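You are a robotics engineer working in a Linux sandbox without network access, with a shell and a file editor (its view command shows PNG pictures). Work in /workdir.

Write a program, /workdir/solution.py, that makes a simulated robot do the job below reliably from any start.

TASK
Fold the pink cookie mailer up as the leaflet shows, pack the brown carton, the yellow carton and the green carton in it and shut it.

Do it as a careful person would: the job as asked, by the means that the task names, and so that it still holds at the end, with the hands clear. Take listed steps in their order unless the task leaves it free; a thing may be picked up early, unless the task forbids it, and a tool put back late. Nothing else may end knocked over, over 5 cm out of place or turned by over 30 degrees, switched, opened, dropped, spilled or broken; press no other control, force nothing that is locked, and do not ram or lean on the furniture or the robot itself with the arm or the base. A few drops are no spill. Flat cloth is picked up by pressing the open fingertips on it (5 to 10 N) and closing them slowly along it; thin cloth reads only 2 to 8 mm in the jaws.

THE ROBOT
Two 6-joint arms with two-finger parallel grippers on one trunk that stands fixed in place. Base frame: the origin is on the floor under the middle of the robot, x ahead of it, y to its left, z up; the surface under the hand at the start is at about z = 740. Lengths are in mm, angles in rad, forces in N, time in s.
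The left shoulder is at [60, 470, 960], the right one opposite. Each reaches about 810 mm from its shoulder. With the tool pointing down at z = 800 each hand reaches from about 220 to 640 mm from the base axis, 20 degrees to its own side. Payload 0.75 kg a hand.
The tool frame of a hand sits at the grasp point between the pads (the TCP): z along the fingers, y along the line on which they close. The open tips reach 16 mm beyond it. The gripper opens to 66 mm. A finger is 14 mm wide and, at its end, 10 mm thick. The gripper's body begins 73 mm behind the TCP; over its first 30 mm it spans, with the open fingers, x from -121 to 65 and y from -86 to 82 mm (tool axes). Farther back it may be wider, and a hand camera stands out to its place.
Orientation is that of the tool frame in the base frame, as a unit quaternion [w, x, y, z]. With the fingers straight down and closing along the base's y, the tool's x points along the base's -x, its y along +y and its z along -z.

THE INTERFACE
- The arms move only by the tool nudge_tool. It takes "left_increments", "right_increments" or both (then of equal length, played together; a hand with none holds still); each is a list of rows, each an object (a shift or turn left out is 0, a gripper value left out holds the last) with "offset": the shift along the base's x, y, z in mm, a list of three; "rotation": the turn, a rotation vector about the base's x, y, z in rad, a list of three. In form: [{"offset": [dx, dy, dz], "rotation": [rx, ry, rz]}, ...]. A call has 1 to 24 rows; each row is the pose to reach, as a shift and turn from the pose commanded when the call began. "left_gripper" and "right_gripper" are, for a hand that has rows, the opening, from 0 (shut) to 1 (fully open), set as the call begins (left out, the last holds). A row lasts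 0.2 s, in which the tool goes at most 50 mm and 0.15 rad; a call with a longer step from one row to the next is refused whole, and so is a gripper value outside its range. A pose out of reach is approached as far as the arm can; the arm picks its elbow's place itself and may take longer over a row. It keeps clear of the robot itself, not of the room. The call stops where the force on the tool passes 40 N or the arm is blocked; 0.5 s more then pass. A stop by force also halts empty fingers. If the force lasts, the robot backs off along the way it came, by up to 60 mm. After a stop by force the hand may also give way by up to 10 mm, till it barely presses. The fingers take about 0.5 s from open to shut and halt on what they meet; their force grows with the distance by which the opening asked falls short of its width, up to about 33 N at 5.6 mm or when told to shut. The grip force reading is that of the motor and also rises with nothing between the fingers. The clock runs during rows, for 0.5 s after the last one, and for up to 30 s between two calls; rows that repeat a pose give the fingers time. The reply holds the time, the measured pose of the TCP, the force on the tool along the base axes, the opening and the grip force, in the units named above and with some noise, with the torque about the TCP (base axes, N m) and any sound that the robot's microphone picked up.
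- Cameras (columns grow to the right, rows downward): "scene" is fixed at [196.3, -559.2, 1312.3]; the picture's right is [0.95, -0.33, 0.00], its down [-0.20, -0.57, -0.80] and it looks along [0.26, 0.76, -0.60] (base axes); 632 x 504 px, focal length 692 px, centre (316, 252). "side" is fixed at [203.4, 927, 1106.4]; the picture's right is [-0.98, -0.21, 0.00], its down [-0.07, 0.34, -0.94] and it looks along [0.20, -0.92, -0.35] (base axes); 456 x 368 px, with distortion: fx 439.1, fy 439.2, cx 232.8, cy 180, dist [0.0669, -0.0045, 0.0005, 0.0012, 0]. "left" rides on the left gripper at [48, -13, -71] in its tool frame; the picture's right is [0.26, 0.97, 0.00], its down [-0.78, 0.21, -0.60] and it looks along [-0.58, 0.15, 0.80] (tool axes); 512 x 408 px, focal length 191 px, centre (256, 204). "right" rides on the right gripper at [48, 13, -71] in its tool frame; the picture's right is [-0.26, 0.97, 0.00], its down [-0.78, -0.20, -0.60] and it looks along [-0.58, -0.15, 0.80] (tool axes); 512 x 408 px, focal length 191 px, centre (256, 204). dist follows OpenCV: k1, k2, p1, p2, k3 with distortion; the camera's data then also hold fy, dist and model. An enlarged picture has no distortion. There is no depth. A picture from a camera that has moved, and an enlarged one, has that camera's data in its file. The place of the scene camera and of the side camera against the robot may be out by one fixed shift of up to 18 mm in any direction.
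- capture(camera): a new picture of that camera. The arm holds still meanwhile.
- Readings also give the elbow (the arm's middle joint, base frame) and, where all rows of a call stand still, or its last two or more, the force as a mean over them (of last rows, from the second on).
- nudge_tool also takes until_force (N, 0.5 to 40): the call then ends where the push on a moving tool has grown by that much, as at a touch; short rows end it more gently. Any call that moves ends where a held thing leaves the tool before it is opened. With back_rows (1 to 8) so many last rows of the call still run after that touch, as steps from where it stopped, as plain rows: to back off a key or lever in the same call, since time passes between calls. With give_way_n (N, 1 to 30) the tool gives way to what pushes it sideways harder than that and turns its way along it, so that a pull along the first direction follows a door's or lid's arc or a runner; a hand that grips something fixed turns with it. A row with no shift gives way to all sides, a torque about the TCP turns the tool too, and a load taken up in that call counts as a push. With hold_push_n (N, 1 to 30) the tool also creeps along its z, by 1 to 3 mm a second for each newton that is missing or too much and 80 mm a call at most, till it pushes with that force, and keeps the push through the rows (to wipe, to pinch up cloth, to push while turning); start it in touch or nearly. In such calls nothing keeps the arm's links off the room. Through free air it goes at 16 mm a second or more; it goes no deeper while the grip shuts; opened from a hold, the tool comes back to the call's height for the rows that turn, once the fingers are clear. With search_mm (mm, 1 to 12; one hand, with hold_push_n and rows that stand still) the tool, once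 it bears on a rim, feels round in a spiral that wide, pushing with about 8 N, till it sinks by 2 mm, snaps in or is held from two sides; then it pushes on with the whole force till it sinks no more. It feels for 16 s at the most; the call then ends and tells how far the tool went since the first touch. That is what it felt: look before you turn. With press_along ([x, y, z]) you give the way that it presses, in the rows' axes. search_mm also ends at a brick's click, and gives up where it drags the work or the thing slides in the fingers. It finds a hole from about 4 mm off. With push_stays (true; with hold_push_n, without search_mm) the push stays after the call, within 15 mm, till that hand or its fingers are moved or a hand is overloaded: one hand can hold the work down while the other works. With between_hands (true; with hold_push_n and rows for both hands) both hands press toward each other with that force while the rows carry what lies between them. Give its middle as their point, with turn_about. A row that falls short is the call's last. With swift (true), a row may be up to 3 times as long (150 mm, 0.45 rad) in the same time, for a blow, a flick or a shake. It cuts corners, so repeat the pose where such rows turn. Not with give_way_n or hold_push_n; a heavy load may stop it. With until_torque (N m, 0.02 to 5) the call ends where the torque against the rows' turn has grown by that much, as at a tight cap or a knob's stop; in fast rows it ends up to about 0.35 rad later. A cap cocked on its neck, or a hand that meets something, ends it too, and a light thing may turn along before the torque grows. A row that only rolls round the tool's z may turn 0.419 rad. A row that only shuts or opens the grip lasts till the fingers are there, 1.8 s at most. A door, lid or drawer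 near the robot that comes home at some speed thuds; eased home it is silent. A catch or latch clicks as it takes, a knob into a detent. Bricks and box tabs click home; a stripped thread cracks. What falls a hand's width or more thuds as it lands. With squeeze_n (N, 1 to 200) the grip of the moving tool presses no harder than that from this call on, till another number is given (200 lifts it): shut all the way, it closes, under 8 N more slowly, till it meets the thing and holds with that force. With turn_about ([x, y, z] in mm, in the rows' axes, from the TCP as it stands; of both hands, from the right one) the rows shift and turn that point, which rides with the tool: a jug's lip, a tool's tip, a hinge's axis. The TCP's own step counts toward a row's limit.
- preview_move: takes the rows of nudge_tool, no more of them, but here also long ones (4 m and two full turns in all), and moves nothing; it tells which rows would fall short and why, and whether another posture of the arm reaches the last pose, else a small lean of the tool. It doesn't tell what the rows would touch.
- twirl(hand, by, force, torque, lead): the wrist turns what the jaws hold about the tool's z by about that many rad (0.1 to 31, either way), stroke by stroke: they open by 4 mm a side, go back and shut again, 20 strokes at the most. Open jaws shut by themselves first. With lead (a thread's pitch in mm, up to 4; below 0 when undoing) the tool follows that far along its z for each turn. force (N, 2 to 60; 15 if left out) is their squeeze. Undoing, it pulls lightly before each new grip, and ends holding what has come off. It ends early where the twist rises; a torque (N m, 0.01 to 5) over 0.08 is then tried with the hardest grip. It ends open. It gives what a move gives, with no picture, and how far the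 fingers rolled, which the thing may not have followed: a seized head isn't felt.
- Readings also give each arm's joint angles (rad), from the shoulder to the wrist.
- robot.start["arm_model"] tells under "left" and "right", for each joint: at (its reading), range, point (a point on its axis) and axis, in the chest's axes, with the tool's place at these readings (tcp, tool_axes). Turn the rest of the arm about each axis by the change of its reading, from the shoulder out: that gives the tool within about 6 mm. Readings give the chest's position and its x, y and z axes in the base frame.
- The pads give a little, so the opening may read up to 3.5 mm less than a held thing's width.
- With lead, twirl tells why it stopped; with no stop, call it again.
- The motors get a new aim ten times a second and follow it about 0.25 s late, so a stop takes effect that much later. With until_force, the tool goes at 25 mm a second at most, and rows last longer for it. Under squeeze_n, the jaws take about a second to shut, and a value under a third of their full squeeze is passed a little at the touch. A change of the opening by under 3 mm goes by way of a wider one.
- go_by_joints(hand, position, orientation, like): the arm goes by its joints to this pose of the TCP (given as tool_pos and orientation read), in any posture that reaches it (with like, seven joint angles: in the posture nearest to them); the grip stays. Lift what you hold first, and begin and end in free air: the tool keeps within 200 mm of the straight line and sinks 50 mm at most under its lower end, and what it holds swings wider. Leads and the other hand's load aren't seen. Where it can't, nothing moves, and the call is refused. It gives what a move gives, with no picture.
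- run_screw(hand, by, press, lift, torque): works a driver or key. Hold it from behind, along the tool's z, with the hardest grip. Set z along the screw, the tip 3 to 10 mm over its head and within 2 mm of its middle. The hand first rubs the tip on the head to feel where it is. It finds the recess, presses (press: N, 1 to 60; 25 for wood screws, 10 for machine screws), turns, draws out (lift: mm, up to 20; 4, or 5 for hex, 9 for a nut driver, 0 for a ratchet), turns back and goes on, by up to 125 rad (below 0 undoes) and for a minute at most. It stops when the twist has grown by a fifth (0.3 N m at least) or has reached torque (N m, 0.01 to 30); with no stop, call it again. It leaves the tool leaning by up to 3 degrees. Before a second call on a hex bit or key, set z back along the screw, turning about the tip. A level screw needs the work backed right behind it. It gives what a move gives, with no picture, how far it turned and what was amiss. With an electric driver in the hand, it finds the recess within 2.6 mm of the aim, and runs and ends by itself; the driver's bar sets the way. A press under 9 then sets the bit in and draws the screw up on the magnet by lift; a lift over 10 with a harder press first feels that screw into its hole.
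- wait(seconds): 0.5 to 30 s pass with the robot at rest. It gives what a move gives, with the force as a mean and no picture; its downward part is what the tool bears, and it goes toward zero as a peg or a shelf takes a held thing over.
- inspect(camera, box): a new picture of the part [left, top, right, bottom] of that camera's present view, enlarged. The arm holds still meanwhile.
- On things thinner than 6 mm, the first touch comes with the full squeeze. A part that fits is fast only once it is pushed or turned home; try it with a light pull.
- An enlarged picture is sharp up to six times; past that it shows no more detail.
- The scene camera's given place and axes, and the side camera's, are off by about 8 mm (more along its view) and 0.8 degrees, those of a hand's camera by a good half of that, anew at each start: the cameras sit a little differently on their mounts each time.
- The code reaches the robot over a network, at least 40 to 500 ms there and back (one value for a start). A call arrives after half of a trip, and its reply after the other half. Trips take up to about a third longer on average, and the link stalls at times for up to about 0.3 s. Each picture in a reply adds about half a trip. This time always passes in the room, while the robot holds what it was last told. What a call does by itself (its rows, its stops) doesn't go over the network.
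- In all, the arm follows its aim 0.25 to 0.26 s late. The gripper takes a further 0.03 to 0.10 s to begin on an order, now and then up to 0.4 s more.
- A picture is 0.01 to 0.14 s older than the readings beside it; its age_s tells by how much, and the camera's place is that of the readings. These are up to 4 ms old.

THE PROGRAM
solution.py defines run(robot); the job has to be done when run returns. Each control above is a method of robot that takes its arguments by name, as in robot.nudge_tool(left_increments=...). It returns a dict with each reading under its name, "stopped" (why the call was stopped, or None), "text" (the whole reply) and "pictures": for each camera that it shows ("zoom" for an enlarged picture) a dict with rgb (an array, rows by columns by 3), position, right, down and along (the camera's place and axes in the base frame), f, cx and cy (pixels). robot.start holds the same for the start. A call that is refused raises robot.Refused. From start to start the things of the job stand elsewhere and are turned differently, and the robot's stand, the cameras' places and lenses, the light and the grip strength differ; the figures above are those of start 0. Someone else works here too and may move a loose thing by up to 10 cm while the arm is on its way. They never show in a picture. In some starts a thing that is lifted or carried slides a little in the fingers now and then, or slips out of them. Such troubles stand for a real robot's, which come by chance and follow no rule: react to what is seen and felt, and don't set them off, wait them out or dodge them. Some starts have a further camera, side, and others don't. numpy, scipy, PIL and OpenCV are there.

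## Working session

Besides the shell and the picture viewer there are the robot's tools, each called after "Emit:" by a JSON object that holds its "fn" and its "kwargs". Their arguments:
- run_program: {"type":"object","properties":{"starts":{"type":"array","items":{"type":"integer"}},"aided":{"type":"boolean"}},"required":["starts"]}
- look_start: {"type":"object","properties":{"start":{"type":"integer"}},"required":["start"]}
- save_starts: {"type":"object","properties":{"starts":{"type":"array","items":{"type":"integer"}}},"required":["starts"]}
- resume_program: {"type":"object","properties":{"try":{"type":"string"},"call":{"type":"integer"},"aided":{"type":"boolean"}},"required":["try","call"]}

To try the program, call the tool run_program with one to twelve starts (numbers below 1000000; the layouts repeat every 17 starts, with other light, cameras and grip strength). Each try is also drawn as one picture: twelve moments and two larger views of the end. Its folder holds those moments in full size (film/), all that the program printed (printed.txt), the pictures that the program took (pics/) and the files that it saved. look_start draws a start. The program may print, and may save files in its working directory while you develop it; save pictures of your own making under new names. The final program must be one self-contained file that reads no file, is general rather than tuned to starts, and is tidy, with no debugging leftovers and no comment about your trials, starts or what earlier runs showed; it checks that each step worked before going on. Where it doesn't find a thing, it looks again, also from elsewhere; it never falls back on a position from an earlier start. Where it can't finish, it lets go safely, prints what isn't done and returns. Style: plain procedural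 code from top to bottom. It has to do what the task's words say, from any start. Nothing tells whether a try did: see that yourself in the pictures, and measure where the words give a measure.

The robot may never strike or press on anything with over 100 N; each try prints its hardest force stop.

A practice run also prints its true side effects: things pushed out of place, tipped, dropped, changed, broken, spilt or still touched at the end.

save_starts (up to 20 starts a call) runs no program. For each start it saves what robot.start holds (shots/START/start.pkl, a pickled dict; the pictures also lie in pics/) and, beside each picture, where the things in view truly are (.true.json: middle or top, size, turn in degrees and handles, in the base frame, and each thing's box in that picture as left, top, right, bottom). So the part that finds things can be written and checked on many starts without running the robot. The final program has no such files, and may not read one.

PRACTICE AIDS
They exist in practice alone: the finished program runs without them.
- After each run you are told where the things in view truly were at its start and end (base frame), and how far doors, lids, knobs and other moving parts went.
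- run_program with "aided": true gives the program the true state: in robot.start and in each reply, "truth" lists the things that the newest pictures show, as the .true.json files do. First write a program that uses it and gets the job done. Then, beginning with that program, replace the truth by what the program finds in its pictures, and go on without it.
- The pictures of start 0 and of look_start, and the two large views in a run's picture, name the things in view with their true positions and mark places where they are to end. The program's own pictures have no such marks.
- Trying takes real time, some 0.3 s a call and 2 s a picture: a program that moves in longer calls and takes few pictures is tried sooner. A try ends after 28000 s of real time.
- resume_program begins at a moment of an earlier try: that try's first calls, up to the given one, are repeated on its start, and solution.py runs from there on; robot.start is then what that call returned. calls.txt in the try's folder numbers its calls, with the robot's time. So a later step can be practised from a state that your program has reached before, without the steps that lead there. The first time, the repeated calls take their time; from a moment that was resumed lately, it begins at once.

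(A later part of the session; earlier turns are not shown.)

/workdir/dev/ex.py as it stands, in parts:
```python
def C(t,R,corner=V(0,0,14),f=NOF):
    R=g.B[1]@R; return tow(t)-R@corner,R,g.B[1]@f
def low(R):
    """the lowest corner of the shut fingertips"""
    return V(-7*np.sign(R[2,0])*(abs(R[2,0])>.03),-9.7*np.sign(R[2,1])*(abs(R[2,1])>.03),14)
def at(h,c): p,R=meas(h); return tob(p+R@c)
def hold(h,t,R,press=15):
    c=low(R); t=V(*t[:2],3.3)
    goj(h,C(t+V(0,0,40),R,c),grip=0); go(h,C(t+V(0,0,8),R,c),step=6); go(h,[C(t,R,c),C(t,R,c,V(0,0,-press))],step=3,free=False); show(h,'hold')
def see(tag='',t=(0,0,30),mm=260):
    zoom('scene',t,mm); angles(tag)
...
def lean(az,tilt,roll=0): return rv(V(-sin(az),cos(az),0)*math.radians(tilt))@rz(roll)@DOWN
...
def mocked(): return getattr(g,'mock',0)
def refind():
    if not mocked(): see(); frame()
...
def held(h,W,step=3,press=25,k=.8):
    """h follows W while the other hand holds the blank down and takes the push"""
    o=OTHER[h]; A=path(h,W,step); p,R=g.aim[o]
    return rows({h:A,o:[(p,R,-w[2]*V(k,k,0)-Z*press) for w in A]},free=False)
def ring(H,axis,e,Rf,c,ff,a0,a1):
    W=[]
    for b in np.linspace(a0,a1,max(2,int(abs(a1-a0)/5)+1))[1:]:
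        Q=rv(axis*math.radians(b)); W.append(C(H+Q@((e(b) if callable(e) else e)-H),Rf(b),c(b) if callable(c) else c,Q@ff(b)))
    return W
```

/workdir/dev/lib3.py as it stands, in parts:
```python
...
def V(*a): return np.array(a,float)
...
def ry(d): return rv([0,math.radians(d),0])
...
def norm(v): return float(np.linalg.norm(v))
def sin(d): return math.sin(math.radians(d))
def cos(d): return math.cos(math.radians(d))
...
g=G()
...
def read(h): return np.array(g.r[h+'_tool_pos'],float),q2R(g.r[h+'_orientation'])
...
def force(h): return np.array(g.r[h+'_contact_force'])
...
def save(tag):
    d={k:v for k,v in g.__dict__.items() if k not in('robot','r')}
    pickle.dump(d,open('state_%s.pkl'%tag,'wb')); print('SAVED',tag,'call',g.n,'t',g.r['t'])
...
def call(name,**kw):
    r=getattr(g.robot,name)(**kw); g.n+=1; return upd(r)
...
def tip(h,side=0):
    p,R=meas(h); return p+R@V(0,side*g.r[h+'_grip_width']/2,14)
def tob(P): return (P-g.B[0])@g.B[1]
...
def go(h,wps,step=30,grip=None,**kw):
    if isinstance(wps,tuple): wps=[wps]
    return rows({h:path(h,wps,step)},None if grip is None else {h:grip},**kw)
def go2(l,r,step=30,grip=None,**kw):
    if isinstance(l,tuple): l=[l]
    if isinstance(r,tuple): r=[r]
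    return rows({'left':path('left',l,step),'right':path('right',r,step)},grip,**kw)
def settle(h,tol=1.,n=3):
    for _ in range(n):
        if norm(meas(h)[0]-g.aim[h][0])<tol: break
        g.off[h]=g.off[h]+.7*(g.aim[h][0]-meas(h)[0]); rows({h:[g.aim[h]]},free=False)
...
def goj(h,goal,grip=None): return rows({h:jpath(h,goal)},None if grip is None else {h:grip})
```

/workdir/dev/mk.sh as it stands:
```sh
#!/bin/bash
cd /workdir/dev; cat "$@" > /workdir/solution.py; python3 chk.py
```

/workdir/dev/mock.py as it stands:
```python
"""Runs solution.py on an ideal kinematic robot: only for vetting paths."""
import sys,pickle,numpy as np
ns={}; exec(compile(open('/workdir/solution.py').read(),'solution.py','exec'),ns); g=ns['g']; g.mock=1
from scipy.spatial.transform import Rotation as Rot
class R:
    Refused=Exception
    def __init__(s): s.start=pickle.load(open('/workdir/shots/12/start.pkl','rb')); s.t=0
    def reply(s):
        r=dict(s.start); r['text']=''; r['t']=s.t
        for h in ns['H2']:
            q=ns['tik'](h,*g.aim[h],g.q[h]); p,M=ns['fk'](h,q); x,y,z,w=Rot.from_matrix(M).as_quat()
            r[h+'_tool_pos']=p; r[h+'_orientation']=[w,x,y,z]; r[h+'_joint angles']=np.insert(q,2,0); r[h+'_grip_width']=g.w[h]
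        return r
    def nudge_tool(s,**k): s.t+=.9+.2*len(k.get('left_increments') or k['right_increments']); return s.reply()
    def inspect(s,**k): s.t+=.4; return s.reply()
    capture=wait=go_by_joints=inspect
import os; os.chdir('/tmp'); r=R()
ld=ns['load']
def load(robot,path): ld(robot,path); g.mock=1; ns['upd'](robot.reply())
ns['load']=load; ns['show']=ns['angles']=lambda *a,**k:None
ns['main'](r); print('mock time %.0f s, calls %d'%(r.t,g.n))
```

View /workdir/v/a.png

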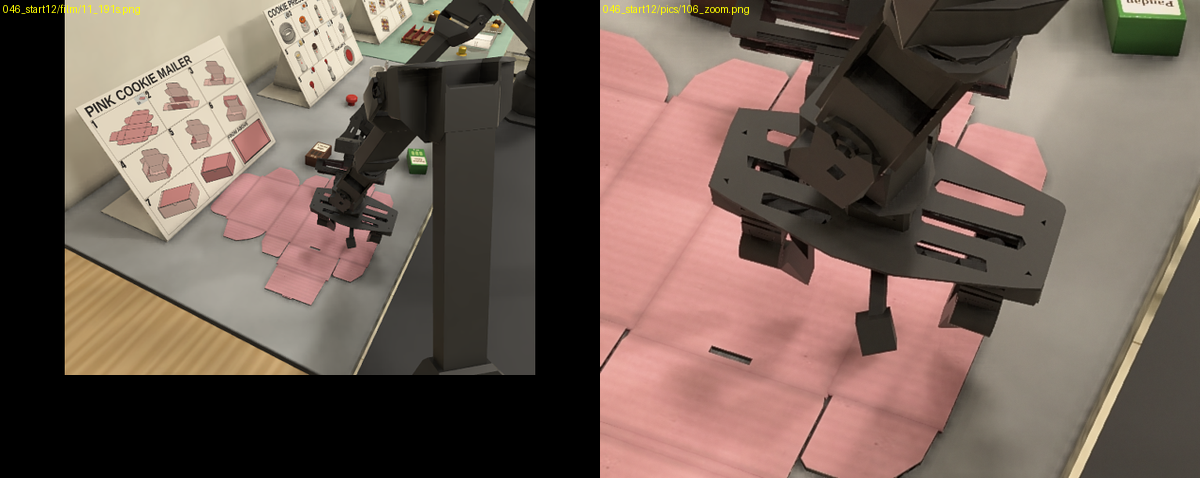

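```bash
cd /workdir; python3 -c "
import pickle,numpy as np
np.set_printoptions(precision=2,suppress=True)
for r in ('042','043','044','046'):
    a,l=pickle.load(open('runs/%s_start12/log.pkl'%r,'rb'))
    for e in l:
        if e[1]=='right' and e[-1][2]>8: print(r,e[0],e[-1])
"
```

```text
042 55 [ 3.    3.8  15.    0.23 -0.11 -0.06]
043 70 [ 3.8   3.9  16.4   0.19  0.11  0.12]
044 70 [ 3.    2.7  27.7   0.32  0.17  0.03]
046 76 [ 3.    0.4  29.6   0.2  -0.07 -0.1 ]
046 77 [ 1.5   1.1  28.7   0.21  0.02 -0.08]
```

```bash
cd /workdir/dev; cat > e.py <<'E'
def main(robot):
    load(robot,'/workdir/runs/043_start12/state_work.pkl'); g.leaf=650; g.tolerate=1
    hold('left',V(20,125,3),lean(120,5,-60),25)
    h='right'; d=g.B[1].T@V(.85,-.53,0); t0=V(0,-50,3.4)
    for name,R,w,press in (('open',lean(-120,3,55),66,12),('lean30',lean(-120,30,55),0,12),('lean50',lean(-90,50,90),0,12),('lean50',lean(-90,50,90),0,25)):
        t=t0; c=low(R); goj(h,C(t+Z*40,R,c),grip=w); go(h,C(t+Z*8,R,c),step=6)
        go(h,[C(t,R,c),C(t,R,c,-Z*press)],step=3,free=False); print(name,press,at(h,c),force(h))
        for s in (10,20,30):
            go(h,C(t+d*s,R,c,-Z*press),step=5,free=False); f=g.B[1].T@force(h); print('  ',s,V(f@d,f[2],(at(h,c)-t)@d,at(h,c)[2]))
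        see(); t=at(h,c); go(h,[C(t,R,c),C(t+Z*40,R,c)],step=10,free=False)
E
./mk.sh lib3.py model.py vis1.py cal2.py coll.py ex.py e.py;  python3 mock.py 2>&1| grep -E 'VET|REACH|mock|Err'
```

```text
   VET 70 drag l:d405-r:d405 -11@16/17
   VET 71 drag l:d405-r:d405 -21@1/6
   VET 72 drag l:d405-r:d405 -12@1/6
   VET 73 drag l:d405-r:d405 -17@2/3
   VET 74 drag l:d405-r:d405 -20@2/3
   VET 75 drag l:d405-r:d405 -19@0/3
   VET 77 drag l:d405-r:d405 -16@0/5
   VET 78 drag l:d405-r:d405 -7@0/8
mock time 64 s, calls 102
```

```bash
cd /workdir/dev; sed -i 's/lean(120,5,-60)/lean(120,5,10)/' e.py; ./mk.sh lib3.py model.py vis1.py cal2.py coll.py ex.py e.py;  python3 mock.py 2>&1| grep -E 'VET|REACH|mock|Err'
```

```text
   VET 71 drag l:plate-r:d405 -2@5/6
   VET 72 drag l:plate-r:d405 -9@2/6 l:rail-r:d405 -5@2/6
   VET 73 drag l:rail-r:d405 -4@0/3 l:plate-r:d405 -9@0/3
   VET 74 drag l:plate-r:d405 -3@0/3
   VET 75 drag l:plate-r:d405 2@0/3
   VET 77 drag l:plate-r:d405 7@0/5
mock time 64 s, calls 102
```

```bash
cd /workdir/dev; sed -i "s/('open',lean(-120,3,55),66,12)/('open',lean(-120,3,0),66,12)/" e.py; ./mk.sh lib3.py model.py vis1.py cal2.py coll.py ex.py e.py;  python3 mock.py 2>&1| grep -E 'VET|REACH|mock|Err'
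```

```text
   VET 70 drag l:plate-r:rail 10@16/17
   VET 71 drag l:plate-r:rail 0@2/6 l:rail-r:rail 1@5/6
   VET 72 drag l:rail-r:rail 0@2/6 l:plate-r:rail 1@0/6
   VET 73 drag l:rail-r:rail 3@0/3 l:plate-r:rail 5@1/3
   VET 74 drag l:rail-r:rail 9@0/3 l:plate-r:rail 11@1/3
mock time 65 s, calls 102
```

```bash
cd /workdir/dev; sed -i "s/V(20,125,3),lean(120,5,10)/V(20,135,3),lean(120,12,10)/" e.py; ./mk.sh lib3.py model.py vis1.py cal2.py coll.py ex.py e.py;  python3 mock.py 2>&1| grep -E 'VET|REACH|mock|Err'
```

```text
mock time 64 s, calls 102
```

Emit:
{"fn": "resume_program", "kwargs": {"try": "043_start12", "call": 67, "aided": true}}

```text
start 12: the program ran to its end; ended at 232 s after 35 calls; force stops 0; side effects: order box left side is still touched; picture: runs/049_start12/film.png
truly, at the start (base frame, mm): pink cookie mailer middle [359.0, 110.0, 741.0], turned -81.0 degrees; brown carton middle [499.0, -126.0, 754.0], turned -180.0 degrees; pink cookie mailer inside top [363.0, 111.0, 743.0], turned -81.0 degrees; yellow carton middle [381.0, -163.0, 754.0], turned 39.0 degrees; green carton middle [273.0, -218.0, 754.0], turned 24.0 degrees; orange star disc middle [368.0, -436.0, 760.0], turned -90.0 degrees; blue clover disc middle [448.0, -436.0, 760.0], turned -90.0 degrees; pink cookie mailer right inner wall middle [386.0, -74.0, 741.0], turned to -0.0 degrees (shut 90.0, open 0.0); wooden disc rest middle [368.0, -436.0, 749.0], turned -90.0 degrees; yellow flower disc middle [288.0, -436.0, 760.0], turned -90.0 degrees; pink cookie mailer right wall top middle [382.0, -43.0, 741.0], turned to -0.0 degrees (shut 90.0, open 0.0); pink cookie mailer front wall middle [279.0, 99.0, 741.0], turned to 0.0 degrees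 (shut 90.0, open 0.0); red press knob middle [543.0, -436.0, 754.0], turned -90.0 degrees; pink cookie mailer left front ear middle [264.0, 210.0, 741.0], turned to -0.0 degrees (shut 90.0, open 0.0); pink cookie mailer right outer wall middle [377.0, -11.0, 741.0], turned to -0.0 degrees (shut 90.0, open 0.0); pink cookie mailer right front ear middle [297.0, -12.0, 741.0], turned to -0.0 degrees (shut 90.0, open 0.0)
truly, at the end (base frame, mm): pink cookie mailer middle [366.0, 70.0, 742.0], turned -82.0 degrees; brown carton middle [499.0, -126.0, 754.0], turned -180.0 degrees; pink cookie mailer inside top [370.0, 71.0, 743.0], turned -82.0 degrees; yellow carton middle [386.0, -188.0, 754.0], turned 33.0 degrees; green carton middle [273.0, -218.0, 754.0], turned 24.0 degrees; pink cookie mailer left outer wall middle [349.0, 192.0, 741.0], turned to -0.1 degrees (shut 90.0, open 0.0); pink cookie mailer left wall top middle [344.0, 224.0, 741.0], turned to 1.0 degrees (shut 90.0, open 0.0); pink cookie mailer left back ear middle [429.0, 193.0, 742.0], turned to 0.3 degrees (shut 90.0, open 0.0); pink cookie mailer left inner wall middle [340.0, 255.0, 742.0], turned to -0.0 degrees (shut 90.0, open 0.0); pink cookie mailer right outer wall middle [383.0, -51.0, 742.0], turned to 0.1 degrees (shut 90.0, open 0.0); pink cookie mailer right back ear middle [460.0, -30.0, 742.0], turned to 0.1 degrees (shut 90.0, open 0.0); pink cookie mailer right wall top middle [387.0, -83.0, 742.0], turned to 0.2 degrees (shut 90.0, open 0.0); pink cookie mailer left front ear middle [272.0, 171.0, 742.0], turned to 0.2 degrees (shut 90.0, open 0.0); pink cookie mailer back wall middle [446.0, 81.0, 742.0], turned to 0.0 degrees (shut 90.0, open 0.0); pink cookie mailer right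 front ear middle [303.0, -52.0, 742.0], turned to 0.2 degrees (shut 90.0, open 0.0); pink cookie mailer right inner wall middle [391.0, -114.0, 742.0], turned to 0.2 degrees (shut 90.0, open 0.0)
truly, parts that move: pink cookie mailer right inner wall turns from 90 (shut) to 0 (open) degrees: -0 at the start, -0 to 0.2 on the way, 0.2 at the end; pink cookie mailer right wall top turns from 90 (shut) to 0 (open) degrees: -0 at the start, -0 to 0.3 on the way, 0.2 at the end; pink cookie mailer front wall turns from 90 (shut) to 0 (open) degrees: 0 at the start, 0 to 0.2 on the way, 0.1 at the end; pink cookie mailer left front ear turns from 90 (shut) to 0 (open) degrees: -0 at the start, -0 to 0.3 on the way, 0.2 at the end; pink cookie mailer right outer wall turns from 90 (shut) to 0 (open) degrees: -0 at the start, -0 to 0.1 on the way, 0.1 at the end; pink cookie mailer right front ear turns from 90 (shut) to 0 (open) degrees: -0 at the start, -0 to 0.2 on the way, 0.2 at the end; pink cookie mailer left inner wall turns from 90 (shut) to 0 (open) degrees: 0 at the start, 0 to 0 on the way, -0 at the end; pink cookie mailer left wall top turns from 90 (shut) to 0 (open) degrees: 0 at the start, 0 to 1 on the way, 1 at the end
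70 hold l tip [ 27.1 127.2   4.7] err [-1.3  0.3 -1. ] F [ 5.  -4.6 18.5] w 0.0 26.0 
open 12 [ -1.1 -49.5   4.1] [-2.  -0.7 15.7]
   10 [-5.1 18.2 -1.4  4.9]
   20 [-7.2 18.6 -0.9  4.3]
   30 [-12.   15.6   0.9   4.3]
77  ANG lwt=1 [365.0, 70.0, 741.0] 8.0 0
lean30 12 [  0.6 -50.7   2.9] [ 4.8  6.1 11.7]
   10 [-4.  13.   1.7  2.3]
   20 [-8.3 14.4  1.7  2.2]
   30 [-9.9 14.3  4.6  2.7]
85  ANG lwt=1 [366.0, 70.0, 741.0] 8.0 0
lean50 12 [  0.8 -49.7   2. ] [ 2.1  1.  12.5]
   10 [-1.2 13.   7.6  2.3]
   20 [-2.2 12.8 18.   2.4]
   30 [-2.8 12.5 27.2  2.9]
93  ANG lwt=1 [366.0, 70.0, 741.0] 8.0 0
lean50 25 [ -1.8 -49.5   2.5] [ 2.2  2.5 23.9]
   10 [-1.6 21.6  8.3  2.7]
   20 [-2.6 22.7 17.5  2.2]
   30 [-2.4 22.4 27.1  2.4]
101  ANG lwt=1 [366.0, 70.0, 741.0] 8.0 0
```

```bash
cd /workdir/dev; cat > e.py <<'E'
def main(robot):
    load(robot,'/workdir/runs/043_start12/state_work.pkl'); g.leaf=650
    hold('right',V(35,-45,5),lean(-90,32,90),22); refind()
    h='left'; d=V(-1,0,0); e=V(-108.8,50,1.); R=ry(-3)@lean(90,30,-90); H=V(-51.4,0,1.5)
    c=V(low(R)[0],-33*np.sign(R[0,1]),14)
    goj(h,C(e+d*10+Z*40,R,c),grip=66); go(h,C(e+d*9+Z*8,R,c),step=6); go(h,C(e+d*5+Z*3,R,c),step=2)
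    held(h,[C(e+d*3,R,c,-Z*4),C(e-d*1.5,R,c,-Z*4-d*9)],press=22); print(at(h,c),force(h))
    a0=0
    for a in (20,40,60,75,90):
        held(h,ring(H,V(0,1,0),lambda b:e-d*(1.5+min(b*.1,6)),lambda b:R,c,lambda b:-d*np.interp(b,[40,80],[9,0])+Z*min(4.5,.5+b*.3),a0,a),4,22); a0=a
        r=(at(h,c)-H); print(a,at(h,c),'at %.1f r %.1f'%(math.degrees(math.atan2(r[2],-r[0])),norm(r[::2])),g.B[1].T@force(h),tob(tip('right'))); see('',(-50,0,30),150)
        if g.T['front wall']['now']<a*.3 and not mocked(): return
    save('up')
    p,R=g.aim[h]; held(h,[(p+g.B[1]@V(-40,0,0),R)],4); see('',(-50,0,30),150); call('wait',seconds=10); see('',(-50,0,30),150)
E
./mk.sh lib3.py model.py vis1.py cal2.py coll.py ex.py e.py;  python3 mock.py | grep -E 'VET|REACH|mock|Err'
```

```text
   VET 70 drag l:rail-stand 4@15/16
   VET 71 drag l:rail-stand 3@1/6 l:plate-stand 1@3/6
   VET 72 drag l:plate-stand 2@0/4
   VET 73 drag l:plate-stand 6@0/7
   VET 74 drag l:plate-stand 12@0/9
mock time 37 s, calls 88
```

```bash
cd /workdir/dev; sed -i 's/V(-108.8,50,1.); R=ry(-3)@lean(90,30,-90)/V(-108.8,40,1.); R=ry(-3)@lean(90,25,-90)/' e.py; ./mk.sh lib3.py model.py vis1.py cal2.py coll.py ex.py e.py;  python3 mock.py | grep -E 'VET|REACH|mock|Err'
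```

```text
   VET 70 drag l:rail-stand 7@11/12
   VET 71 drag l:rail-stand 5@2/6 l:plate-stand 2@4/6
   VET 72 drag l:plate-stand 4@0/4
   VET 73 drag l:plate-stand 7@0/7
mock time 37 s, calls 88
```

Emit:
{"fn": "resume_program", "kwargs": {"try": "043_start12", "call": 67, "aided": true}}

```text
start 12: the program ran to its end; ended at 195 s after 14 calls; force stops 0; side effects: order box is still touched; picture: runs/050_start12/film.png
truly, at the start (base frame, mm): pink cookie mailer middle [359.0, 110.0, 741.0], turned -81.0 degrees; brown carton middle [499.0, -126.0, 754.0], turned -180.0 degrees; pink cookie mailer inside top [363.0, 111.0, 743.0], turned -81.0 degrees; yellow carton middle [381.0, -163.0, 754.0], turned 39.0 degrees; green carton middle [273.0, -218.0, 754.0], turned 24.0 degrees; orange star disc middle [368.0, -436.0, 760.0], turned -90.0 degrees; blue clover disc middle [448.0, -436.0, 760.0], turned -90.0 degrees; pink cookie mailer right inner wall middle [386.0, -74.0, 741.0], turned to -0.0 degrees (shut 90.0, open 0.0); wooden disc rest middle [368.0, -436.0, 749.0], turned -90.0 degrees; yellow flower disc middle [288.0, -436.0, 760.0], turned -90.0 degrees; pink cookie mailer right wall top middle [382.0, -43.0, 741.0], turned to -0.0 degrees (shut 90.0, open 0.0); pink cookie mailer front wall middle [279.0, 99.0, 741.0], turned to 0.0 degrees (shut 90.0, open 0.0); red press knob middle [543.0, -436.0, 754.0], turned -90.0 degrees; pink cookie mailer left front ear middle [264.0, 210.0, 741.0], turned to -0.0 degrees (shut 90.0, open 0.0); pink cookie mailer right outer wall middle [377.0, -11.0, 741.0], turned to -0.0 degrees (shut 90.0, open 0.0); pink cookie mailer right front ear middle [297.0, -12.0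, 741.0], turned to -0.0 degrees (shut 90.0, open 0.0)
truly, at the end (base frame, mm): pink cookie mailer middle [369.0, 70.0, 741.0], turned -87.0 degrees; brown carton middle [499.0, -126.0, 754.0], turned -180.0 degrees; pink cookie mailer inside top [373.0, 70.0, 743.0], turned -87.0 degrees; yellow carton middle [386.0, -188.0, 754.0], turned 33.0 degrees; green carton middle [273.0, -218.0, 754.0], turned 24.0 degrees; pink cookie mailer back wall middle [450.0, 75.0, 742.0], turned to 0.1 degrees (shut 90.0, open 0.0); pink cookie mailer right back ear middle [454.0, -38.0, 742.0], turned to 0.1 degrees (shut 90.0, open 0.0); pink cookie mailer front wall middle [290.0, 66.0, 748.0], turned to 12.2 degrees (shut 90.0, open 0.0); pink cookie mailer right outer wall middle [376.0, -52.0, 742.0], turned to 0.4 degrees (shut 90.0, open 0.0); pink cookie mailer left front ear middle [285.0, 178.0, 747.0], turned to 0.3 degrees (shut 90.0, open 0.0); pink cookie mailer left outer wall middle [363.0, 193.0, 742.0], turned to 0.5 degrees (shut 90.0, open 0.0); pink cookie mailer right wall top middle [378.0, -84.0, 742.0], turned to 0.2 degrees (shut 90.0, open 0.0); pink cookie mailer right front ear middle [297.0, -46.0, 747.0], turned to 0.2 degrees (shut 90.0, open 0.0); pink cookie mailer lid middle [529.0, 79.0, 742.0], turned to -0.0 degrees (shut 90.0, open 0.0); pink cookie mailer left wall top middle [361.0, 225.0, 742.0], turned to -0.1 degrees (shut 90.0, open 0.0); pink cookie mailer right lid wing middle [534.0, -24.0, 742.0], turned to 0.0 degrees (shut 90.0, open 0.0)
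truly, parts that move: pink cookie mailer right inner wall turns from 90 (shut) to 0 (open) degrees: -0 at the start, -0 to 0.3 on the way, 0.3 at the end; pink cookie mailer right wall top turns from 90 (shut) to 0 (open) degrees: -0 at the start, -0 to 0.3 on the way, 0.2 at the end; pink cookie mailer front wall turns from 90 (shut) to 0 (open) degrees: 0 at the start, 0 to 28.1 on the way, 12.2 at the end; pink cookie mailer left front ear turns from 90 (shut) to 0 (open) degrees: -0 at the start, -0 to 0.3 on the way, 0.3 at the end; pink cookie mailer right outer wall turns from 90 (shut) to 0 (open) degrees: -0 at the start, -0 to 0.4 on the way, 0.4 at the end; pink cookie mailer right front ear turns from 90 (shut) to 0 (open) degrees: -0 at the start, -0 to 0.2 on the way, 0.2 at the end; pink cookie mailer left inner wall turns from 90 (shut) to 0 (open) degrees: 0 at the start, 0 to 0 on the way, 0 at the end; pink cookie mailer left wall top turns from 90 (shut) to 0 (open) degrees: 0 at the start, -0.1 to 0 on the way, -0.1 at the end
70 hold r tip [ 34.3 -39.1   6.1] err [-0.7  0.  -0.9] F [ 7.1  5.6 21.4] w 0.1 26.0 
71  ANG  [364.0, 70.0, 741.0] 7.0 0
[-111.1   40.7    0.7] [-17.4   3.7   7.5]
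20 [-105.8   44.6   14.5] at 13.4 r 56.0 [-15.8   3.9  -4.6] [ 34.4 -39.2   6.5]
77  ANG fw=14 [367.0, 71.0, 742.0] 5.0 0
40 [-97.9  46.8  27.2] at 28.9 r 53.1 [-18.3   8.4  -0.7] [ 34.8 -39.6   6.5]
79  ANG fw=28 [368.0, 71.0, 741.0] 4.0 0
60 [-67.2  41.4  46.6] at 70.7 r 47.8 [-0.6  0.5 -3.1] [ 35.2 -40.9   6.7]
81  ANG fw=12 [369.0, 70.0, 741.0] 3.0 0
```

```bash
cd /workdir/dev; python3 - <<'E'
s=open('e.py').read()
s=s.replace("if g.T['front wall']['now']<a*.3 and not mocked(): return","if a==40: break")
s=s[:s.index("    save('up')")]+'''    go(h,C(V(-120,40,30),R,c),step=6); refind(); go(h,C(V(-116,30,2),R,c),step=6)
    def to(b,low=9): return C(H+V(-57.4*cos(b),30,57.4*sin(b)-low),R,c)
    held(h,[to(b,min(9,57*sin(b)-1)) for b in range(12,50,6)],5,22); see('',(-50,0,30),150); save('half')
    for a in (60,75,90,100,110,120,130):
        held(h,[to(b) for b in range(max(48,a-30),min(a,90)+1,6)]+([C(H+V(48*math.tan(math.radians(a-90))*cos(a-90),30,48*cos(a-90)),R,c)] if a>90 else []),7,22); see('%d'%a,(-50,0,30),150); print(at(h,c),g.B[1].T@force(h))
        held(h,[C(at(h,c)*V(0,1,1)+V(-51.4-57*cos(min(a,90)-35),0,-6),R,c)],8,22); see('   free',(-50,0,30),150)
    call('wait',seconds=20); see('',(-50,0,30),150); save('up')
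'''
open('e.py','w').write(s)
E
./mk.sh lib3.py model.py vis1.py cal2.py coll.py ex.py e.py;  python3 mock.py | grep -E 'VET|REACH|mock|Err'
```

```text
   VET 70 drag l:rail-stand 7@11/12
   VET 71 drag l:rail-stand 5@2/6 l:plate-stand 2@4/6
   VET 72 drag l:plate-stand 4@0/4
   VET 73 drag l:plate-stand 7@0/7
   VET 78 drag l:rail-stand 3@5/6
   VET 79 drag l:rail-stand 4@0/6 l:plate-stand 3@1/6
   VET 80 drag l:plate-stand 10@0/14
   VET 94 drag l:d405-r:d405 6@6/7
   VET 98 drag l:d405-r:d405 -2@7/8
   VET 100 drag l:d405-r:d405 5@0/7
   VET 102 drag l:d405-r:d405 -8@8/9
   VET 104 drag l:d405-r:d405 -2@0/8
   VET 106 drag l:d405-r:d405 -15@9/10
   VET 108 drag l:d405-r:d405 -8@0/8
mock time 71 s, calls 112
```

```bash
cd /workdir/dev; python3 - <<'E'
s=open('e.py').read()
s=s.replace("V(-57.4*cos(b),30,","V(-57.4*cos(b),min(62,30+b*.5),").replace("cos(a-90),30,48","cos(a-90),62,48").replace("V(-120,40,30)","V(-118,36,30)")
open('e.py','w').write(s)
E
./mk.sh lib3.py model.py vis1.py cal2.py coll.py ex.py e.py;  python3 mock.py | grep -E 'VET|REACH|mock|Err'
```

```text
   VET 70 drag l:rail-stand 7@11/12
   VET 71 drag l:rail-stand 5@2/6 l:plate-stand 2@4/6
   VET 72 drag l:plate-stand 4@0/4
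   VET 73 drag l:plate-stand 7@0/7
   VET 78 drag l:rail-stand 6@5/6
   VET 79 drag l:plate-stand 4@2/5
   VET 80 drag l:plate-stand 8@0/15
   VET 94 drag l:d405-r:d405 11@6/7
   VET 98 drag l:d405-r:d405 7@7/8
   VET 100 drag l:d405-r:d405 9@0/7
   VET 102 drag l:d405-r:d405 5@8/9
   VET 104 drag l:d405-r:d405 5@0/8
   VET 106 drag l:d405-r:d405 2@9/10
   VET 108 drag l:d405-r:d405 2@1/8
mock time 71 s, calls 112
```

Emit:
{"fn": "resume_program", "kwargs": {"try": "043_start12", "call": 67, "aided": true}}

```text
start 12: the program ran to its end; ended at 260 s after 47 calls; force stops 0; side effects: order box is still touched; picture: runs/051_start12/film.png
truly, at the start (base frame, mm): pink cookie mailer middle [359.0, 110.0, 741.0], turned -81.0 degrees; brown carton middle [499.0, -126.0, 754.0], turned -180.0 degrees; pink cookie mailer inside top [363.0, 111.0, 743.0], turned -81.0 degrees; yellow carton middle [381.0, -163.0, 754.0], turned 39.0 degrees; green carton middle [273.0, -218.0, 754.0], turned 24.0 degrees; orange star disc middle [368.0, -436.0, 760.0], turned -90.0 degrees; blue clover disc middle [448.0, -436.0, 760.0], turned -90.0 degrees; pink cookie mailer right inner wall middle [386.0, -74.0, 741.0], turned to -0.0 degrees (shut 90.0, open 0.0); wooden disc rest middle [368.0, -436.0, 749.0], turned -90.0 degrees; yellow flower disc middle [288.0, -436.0, 760.0], turned -90.0 degrees; pink cookie mailer right wall top middle [382.0, -43.0, 741.0], turned to -0.0 degrees (shut 90.0, open 0.0); pink cookie mailer front wall middle [279.0, 99.0, 741.0], turned to 0.0 degrees (shut 90.0, open 0.0); red press knob middle [543.0, -436.0, 754.0], turned -90.0 degrees; pink cookie mailer left front ear middle [264.0, 210.0, 741.0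], turned to -0.0 degrees (shut 90.0, open 0.0); pink cookie mailer right outer wall middle [377.0, -11.0, 741.0], turned to -0.0 degrees (shut 90.0, open 0.0); pink cookie mailer right front ear middle [297.0, -12.0, 741.0], turned to -0.0 degrees (shut 90.0, open 0.0)
truly, at the end (base frame, mm): pink cookie mailer middle [364.0, 69.0, 741.0], turned -83.0 degrees; brown carton middle [499.0, -126.0, 754.0], turned -180.0 degrees; pink cookie mailer inside top [368.0, 70.0, 743.0], turned -83.0 degrees; yellow carton middle [386.0, -188.0, 754.0], turned 33.0 degrees; green carton middle [273.0, -218.0, 754.0], turned 24.0 degrees; pink cookie mailer back wall middle [444.0, 79.0, 741.0], turned to 0.0 degrees (shut 90.0, open 0.0); pink cookie mailer left front ear middle [273.0, 172.0, 742.0], turned to 0.2 degrees (shut 90.0, open 0.0); pink cookie mailer right back ear middle [456.0, -33.0, 742.0], turned to 0.1 degrees (shut 90.0, open 0.0); pink cookie mailer right outer wall middle [378.0, -52.0, 742.0], turned to 0.1 degrees (shut 90.0, open 0.0); pink cookie mailer front wall middle [284.0, 60.0, 742.0], turned to 0.0 degrees (shut 90.0, open 0.0); pink cookie mailer left outer wall middle [350.0, 191.0, 742.0], turned to 0.0 degrees (shut 90.0, open 0.0); pink cookie mailer right wall top middle [382.0, -84.0, 742.0], turned to 0.2 degrees (shut 90.0, open 0.0); pink cookie mailer left wall top middle [346.0, 223.0, 742.0], turned to -0.0 degrees (shut 90.0, open 0.0); pink cookie mailer right front ear middle [298.0, -51.0, 742.0], turned to 0.1 degrees (shut 90.0, open 0.0); pink cookie mailer lid middle [523.0, 88.0, 742.0], turned to -0.0 degrees (shut 90.0, open 0.0); pink cookie mailer right lid wing middle [535.0, -15.0, 742.0], turned to 0.0 degrees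 (shut 90.0, open 0.0)
truly, parts that move: pink cookie mailer right inner wall turns from 90 (shut) to 0 (open) degrees: -0 at the start, -0 to 0.3 on the way, 0.3 at the end; pink cookie mailer right wall top turns from 90 (shut) to 0 (open) degrees: -0 at the start, -0 to 0.3 on the way, 0.2 at the end; pink cookie mailer front wall turns from 90 (shut) to 0 (open) degrees: 0 at the start, 0 to 0.2 on the way, 0 at the end; pink cookie mailer left front ear turns from 90 (shut) to 0 (open) degrees: -0 at the start, -0 to 0.3 on the way, 0.2 at the end; pink cookie mailer right outer wall turns from 90 (shut) to 0 (open) degrees: -0 at the start, -0 to 0.1 on the way, 0.1 at the end; pink cookie mailer right front ear turns from 90 (shut) to 0 (open) degrees: -0 at the start, -0 to 0.2 on the way, 0.1 at the end; pink cookie mailer left inner wall turns from 90 (shut) to 0 (open) degrees: 0 at the start, 0 to 0 on the way, 0 at the end; pink cookie mailer left wall top turns from 90 (shut) to 0 (open) degrees: 0 at the start, 0 to 0 on the way, -0 at the end
70 hold r tip [ 33.4 -38.6   6. ] err [-1.5  0.4 -1. ] F [ 8.3  7.5 21.7] w 0.1 26.0 
71  ANG  [364.0, 70.0, 741.0] 7.0 0
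[-94.2  40.5   4.4] [-5.7  2.5  6. ]
20 [-83.7  41.6  23.6] at 34.3 r 39.2 [-0.8 -0.1 -3.5] [ 33.4 -38.3   7. ]
77  ANG  [363.0, 70.0, 741.0] 7.0 0
40 [-75.6  43.4  36.1] at 55.0 r 42.2 [-1.2  0.5 -2.9] [ 32.5 -38.9   6.3]
79  ANG  [363.0, 70.0, 741.0] 7.0 0
81  ANG  [363.0, 69.0, 741.0] 7.0 0
84  ANG  [363.0, 69.0, 741.0] 6.0 0
SAVED half call 84 t 200.2
86 60 ANG  [363.0, 69.0, 741.0] 6.0 0
[-79.2  59.4  43.3] [ 0.3  0.6 -2.4]
88    free ANG  [363.0, 69.0, 741.0] 6.0 0
90 75 ANG  [363.0, 69.0, 741.0] 6.0 0
[-68.5  61.2  46.8] [-2.4  1.  -0.5]
92    free ANG  [363.0, 69.0, 741.0] 6.0 0
94 90 ANG  [363.0, 69.0, 741.0] 6.0 0
[-50.8  61.5  49.7] [-2.9  2.8  0.1]
96    free ANG  [363.0, 69.0, 741.0] 6.0 0
98 100 ANG  [363.0, 69.0, 741.0] 6.0 0
[-41.9  62.7  48.7] [-2.9  2.8  1.2]
100    free ANG  [364.0, 69.0, 741.0] 7.0 0
102 110 ANG  [364.0, 69.0, 741.0] 7.0 0
[-33.9  61.5  47.1] [-3.  3.  1.]
104    free ANG  [364.0, 70.0, 741.0] 7.0 0
106 120 ANG  [364.0, 70.0, 741.0] 7.0 0
[-26.9  61.6  43.4] [-3.1  3.   0.9]
108    free ANG  [364.0, 70.0, 741.0] 7.0 0
110 130 ANG  [364.0, 70.0, 741.0] 7.0 0
[-19.1  62.   38. ] [-3.2  2.5  0.8]
112    free ANG  [364.0, 70.0, 741.0] 7.0 0
114  ANG  [364.0, 69.0, 741.0] 7.0 0
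SAVED up call 114 t 259.6
```

```bash
cd /workdir/dev; cat >> ex.py <<'E'
def scoop(h,H,d,L,R,top,push=9,lift=4.5,press=22,tries=3):
    """lift the flat panel's edge at H+d*L by the friction of the pad; returns the angle reached"""
    c=V(low(R)[0],33*np.sign(R[:,1]@d),14); e=(H+d*L)*V(1,1,0)+Z; axis=np.cross(d,Z); H=H*V(1,1,0)+Z*1.2
    for k in range(tries):
        (go if k else goj)(h,C(e+d*9+Z*35,R,c),grip=66); go(h,C(e+d*8+Z*7,R,c),step=7); go(h,C(e+d*7+Z*3,R,c),step=2); settle(h)
        go(h,[C(e+d*7,R,c),C(e+d*7,R,c,-Z*5)],step=2,free=False); a=at(h,c); print('down',a,g.B[1].T@force(h))
        held(h,[C(e,R,c,-Z*5-d*3),C(e-d*1.5,R,c,-Z*4-d*push)],3,press); a=at(h,c); print('push',a,g.B[1].T@force(h))
        if (a-e)@d<-7: held(h,[C(a+Z*20,R,c)],8,press); continue
        held(h,ring(H,axis,lambda b:e-d*1.5,lambda b:R,c,lambda b:-d*push+Z*min(lift,b*lift/12),0,top),4,press)
        r=at(h,c)-H; ang=math.degrees(math.atan2(r[2],r@d)); print('lifted',ang,math.hypot(r[2],r@d),g.B[1].T@force(h))
        if math.hypot(r[2],r@d)>L-8: return ang,c
        held(h,[C(at(h,c)+Z*10,R,c)],8,press)
    raise SystemError('no scoop')
E
cat > e.py <<'E'
def main(robot):
    load(robot,'/workdir/runs/043_start12/state_work.pkl'); g.leaf=650
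    hold('right',V(35,-45,5),lean(-90,32,90),22); refind()
    h='left'; d=V(-1,0,0); R=ry(-3)@lean(90,25,-90); H=V(-51.4,0,1.5)
    a,c=scoop(h,V(-51.4,36,0),d,57.4,R,42,lift=6); see('',(-50,0,30),150)
    held(h,[C(V(-116,36,25),R,c)],6,22); refind(); go(h,C(V(-116,30,3),R,c),step=6)
    def to(b,low=9): return C(H+V(-57.4*cos(b),min(62,30+b*.5),57.4*sin(b)-low),R,c)
    held(h,[to(b,min(9,57*sin(b)-2)) for b in range(12,50,6)],5,22); see('',(-50,0,30),150); save('half')
    if g.T['front wall']['now']<25 and not mocked(): return
    for a in (60,75,90,100,110,120):
        held(h,[to(b) for b in range(max(48,a-30),min(a,90)+1,6)]+([C(H+V(48*sin(a-90),62,48*cos(a-90)),R,c)] if a>90 else []),7,22); see('%d'%a,(-50,0,30),150); print(at(h,c),g.B[1].T@force(h))
        held(h,[C(at(h,c)*V(0,1,1)+V(-51.4-57*cos(min(a,90)-35),0,-6),R,c)],8,22); see('   free',(-50,0,30),150)
    call('wait',seconds=20); see('',(-50,0,30),150); save('up')
E
./mk.sh lib3.py model.py vis1.py cal2.py coll.py ex.py e.py;  python3 mock.py | grep -E 'VET|REACH|mock|Err'
```

```text
   VET 70 drag l:rail-stand 6@11/12
   VET 71 drag l:rail-stand 6@0/5 l:plate-stand 4@3/5
   VET 72 drag l:plate-stand 4@0/3
   VET 73 drag l:plate-stand 5@2/4
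   VET 74 drag l:plate-stand 7@0/6
   VET 77 drag l:rail-stand 11@4/6 l:plate-stand 7@5/6
   VET 78 drag l:plate-stand 5@1/4
   VET 79 drag l:plate-stand 8@0/15
   VET 93 drag l:d405-r:d405 11@6/7
   VET 97 drag l:d405-r:d405 7@7/8
   VET 99 drag l:d405-r:d405 9@0/7
   VET 101 drag l:d405-r:d405 5@8/9
   VET 103 drag l:d405-r:d405 5@0/8
mock time 64 s, calls 107
```

Emit:
{"fn": "resume_program", "kwargs": {"try": "043_start12", "call": 67, "aided": true}}

```text
start 12: the program ran to its end; ended at 257 s after 45 calls; force stops 0; side effects: order box is still touched; picture: runs/052_start12/film.png
truly, at the start (base frame, mm): pink cookie mailer middle [359.0, 110.0, 741.0], turned -81.0 degrees; brown carton middle [499.0, -126.0, 754.0], turned -180.0 degrees; pink cookie mailer inside top [363.0, 111.0, 743.0], turned -81.0 degrees; yellow carton middle [381.0, -163.0, 754.0], turned 39.0 degrees; green carton middle [273.0, -218.0, 754.0], turned 24.0 degrees; orange star disc middle [368.0, -436.0, 760.0], turned -90.0 degrees; blue clover disc middle [448.0, -436.0, 760.0], turned -90.0 degrees; pink cookie mailer right inner wall middle [386.0, -74.0, 741.0], turned to -0.0 degrees (shut 90.0, open 0.0); wooden disc rest middle [368.0, -436.0, 749.0], turned -90.0 degrees; yellow flower disc middle [288.0, -436.0, 760.0], turned -90.0 degrees; pink cookie mailer right wall top middle [382.0, -43.0, 741.0], turned to -0.0 degrees (shut 90.0, open 0.0); pink cookie mailer front wall middle [279.0, 99.0, 741.0], turned to 0.0 degrees (shut 90.0, open 0.0); red press knob middle [543.0, -436.0, 754.0], turned -90.0 degrees; pink cookie mailer left front ear middle [264.0, 210.0, 741.0], turned to -0.0 degrees (shut 90.0, open 0.0); pink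 cookie mailer right outer wall middle [377.0, -11.0, 741.0], turned to -0.0 degrees (shut 90.0, open 0.0); pink cookie mailer right front ear middle [297.0, -12.0, 741.0], turned to -0.0 degrees (shut 90.0, open 0.0)
truly, at the end (base frame, mm): pink cookie mailer middle [372.0, 71.0, 741.0], turned -89.0 degrees; brown carton middle [499.0, -126.0, 754.0], turned -180.0 degrees; pink cookie mailer inside top [376.0, 71.0, 743.0], turned -89.0 degrees; yellow carton middle [386.0, -189.0, 754.0], turned 33.0 degrees; green carton middle [273.0, -218.0, 754.0], turned 24.0 degrees; pink cookie mailer back wall middle [452.0, 72.0, 741.0], turned to 0.0 degrees (shut 90.0, open 0.0); pink cookie mailer left front ear middle [294.0, 182.0, 753.0], turned to 0.3 degrees (shut 90.0, open 0.0); pink cookie mailer front wall middle [294.0, 70.0, 753.0], turned to 24.0 degrees (shut 90.0, open 0.0); pink cookie mailer right back ear middle [452.0, -40.0, 742.0], turned to 0.1 degrees (shut 90.0, open 0.0); pink cookie mailer right outer wall middle [373.0, -51.0, 742.0], turned to 0.0 degrees (shut 90.0, open 0.0); pink cookie mailer left outer wall middle [370.0, 194.0, 742.0], turned to 0.0 degrees (shut 90.0, open 0.0); pink cookie mailer right wall top middle [374.0, -84.0, 742.0], turned to 0.2 degrees (shut 90.0, open 0.0); pink cookie mailer left wall top middle [370.0, 226.0, 742.0], turned to -0.0 degrees (shut 90.0, open 0.0); pink cookie mailer right front ear middle [297.0, -42.0, 753.0], turned to 0.2 degrees (shut 90.0, open 0.0); pink cookie mailer lid middle [531.0, 73.0, 742.0], turned to 0.0 degrees (shut 90.0, open 0.0); pink cookie mailer right lid wing middle [533.0, -30.0, 742.0], turned to 0.0 degrees (shut 90.0, open 0.0)
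truly, parts that move: pink cookie mailer right inner wall turns from 90 (shut) to 0 (open) degrees: -0 at the start, -0 to 0.3 on the way, 0.3 at the end; pink cookie mailer right wall top turns from 90 (shut) to 0 (open) degrees: -0 at the start, -0 to 0.3 on the way, 0.2 at the end; pink cookie mailer front wall turns from 90 (shut) to 0 (open) degrees: 0 at the start, 0 to 52.7 on the way, 24 at the end; pink cookie mailer left front ear turns from 90 (shut) to 0 (open) degrees: -0 at the start, -0 to 0.3 on the way, 0.3 at the end; pink cookie mailer right outer wall turns from 90 (shut) to 0 (open) degrees: -0 at the start, -0 to 0.1 on the way, 0 at the end; pink cookie mailer right front ear turns from 90 (shut) to 0 (open) degrees: -0 at the start, -0 to 0.2 on the way, 0.2 at the end; pink cookie mailer left inner wall turns from 90 (shut) to 0 (open) degrees: 0 at the start, 0 to 0 on the way, 0 at the end; pink cookie mailer left wall top turns from 90 (shut) to 0 (open) degrees: 0 at the start, 0 to 0 on the way, -0 at the end
70 hold r tip [ 34.8 -37.9   6.5] err [-0.2  1.2 -0.5] F [ 8.2  8.4 20.1] w 0.1 25.6 
71  ANG  [364.0, 69.0, 741.0] 7.0 0
down [-114.6   34.7    1.2] [ 1.4 -0.1 10.7]
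push [-111.7   36.    -0. ] [-17.8   2.4   3.1]
lifted 38.30577204402064 56.23756097018444 [-17.8  10.4   4.2]
81  ANG fw=53 [367.0, 70.0, 741.0] 5.0 0
83  ANG fw=24 [366.0, 70.0, 741.0] 5.0 0
86  ANG fw=38 [370.0, 71.0, 742.0] 2.0 0
SAVED half call 86 t 202.9
88 60 ANG fw=24 [372.0, 71.0, 741.0] 1.0 0
[-79.1  59.4  42.6] [-0.8  0.5 -2.4]
90    free ANG fw=24 [372.0, 71.0, 741.0] 1.0 0
92 75 ANG fw=24 [372.0, 71.0, 741.0] 1.0 0
[-68.7  61.1  47.8] [-2.6  2.8  1.2]
94    free ANG fw=24 [372.0, 71.0, 741.0] 1.0 0
96 90 ANG fw=24 [372.0, 71.0, 741.0] 1.0 0
[-50.1  60.5  51.4] [-4.1  2.8  1.4]
98    free ANG fw=24 [372.0, 71.0, 741.0] 1.0 0
100 100 ANG fw=24 [372.0, 71.0, 741.0] 1.0 0
[-42.5  61.1  50. ] [-3.9  2.5  1.6]
102    free ANG fw=24 [372.0, 71.0, 741.0] 1.0 0
104 110 ANG fw=24 [372.0, 71.0, 741.0] 1.0 0
[-34.5  60.9  47.4] [-3.6  3.2  0.7]
106    free ANG fw=24 [372.0, 71.0, 741.0] 1.0 0
108 120 ANG fw=24 [372.0, 71.0, 741.0] 1.0 0
[-27.1  60.7  43.7] [-2.9  3.3  0.7]
110    free ANG fw=24 [372.0, 71.0, 741.0] 1.0 0
112  ANG fw=24 [372.0, 71.0, 741.0] 1.0 0
SAVED up call 112 t 255.9
```

```bash
cd /workdir/dev; cat > e.py <<'E'
def main(robot):
    load(robot,'/workdir/runs/052_start12/state_up.pkl'); g.leaf=650; g.ang={'front':24}
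    h='left'; d=V(-1,0,0); R=ry(-3)@lean(90,35,-90); H=V(-51.4,0,1.5); c=V(low(R)[0],-33,14)
    p,R0=g.aim['right']; go2(C(V(-110,45,50),R,c),[(p,R0),(p+Z*15,R0)],step=6,free=False); refind()
    Rh=lean(-90,33,90); ch=low(Rh); t=V(5,-30,3.3)
    go('right',C(t+Z*8,Rh,ch),step=6); go('right',[C(t,Rh,ch),C(t,Rh,ch,-Z*22)],step=3,free=False)
    go(h,[C(V(-112,40,45),R,c),C(V(-112,40,12),R,c)],step=8)
    def to(b,f): 
        z=min(57.4*sin(b)-10,38); return C(V(-51.4-(57.4*cos(b) if b<90 else z/math.tan(math.radians(b))),40,z),R,c,V(f,0,0)+Z*(4 if b<50 else 0))
    b0=24
    for a in (60,75,90,100,110,120):
        held(h,[to(b,np.interp(b,[b0,b0+12,90],[0,9,11])) for b in list(range(b0,a,6))+[a]],6,22); see('%d'%a,(-50,0,30),150); print(at(h,c),g.B[1].T@force(h))
        b0=max(24,int(a*.4)); held(h,[to(b0-6,0)],8,22); see('   free',(-50,0,30),150); print(g.B[1].T@force(h))
    call('wait',seconds=20); see('',(-50,0,30),150); save('up')
E
./mk.sh lib3.py model.py vis1.py cal2.py coll.py ex.py e.py;  python3 mock.py | grep -E 'VET|REACH|mock|Err' | sed 's/l:[a-z]*-front [-0-9@/]*//g'
```

```text
   VET 116 drag  
   VET 118 drag  
   VET 120 drag   l:d405-r:d405 2@15/16
   VET 122 drag l:d405-r:d405 6@0/7  
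   VET 124 drag   l:d405-r:d405 2@17/18
   VET 126 drag l:d405-r:d405 -0@1/8  
   VET 128 drag  l:d405-r:d405 2@17/19
   VET 130 drag l:d405-r:d405 -1@2/9 
   VET 132 drag  l:d405-r:d405 2@16/18
   VET 134 drag l:d405-r:d405 -1@3/9 
   VET 136 drag  l:d405-r:d405 1@17/19
   VET 138 drag l:d405-r:d405 -0@4/10 
mock time 56 s, calls 142
```

```bash
cd /workdir/dev; sed -i 's/t=V(5,-30,3.3)/t=V(5,-40,3.3)/; s/radians(b))),40,z)/radians(b))),45,z)/; s/V(-112,40,/V(-112,45,/g' e.py; ./mk.sh lib3.py model.py vis1.py cal2.py coll.py ex.py e.py;  python3 mock.py | grep -E 'VET|REACH|mock|Err' | sed 's/l:[a-z]*-front [-0-9@/]*//g' | grep -E ':|mock'
```

```text
   VET 126 drag l:d405-r:d405 12@2/8  
   VET 130 drag l:d405-r:d405 12@3/9 
   VET 134 drag l:d405-r:d405 12@3/9 
mock time 56 s, calls 142
```

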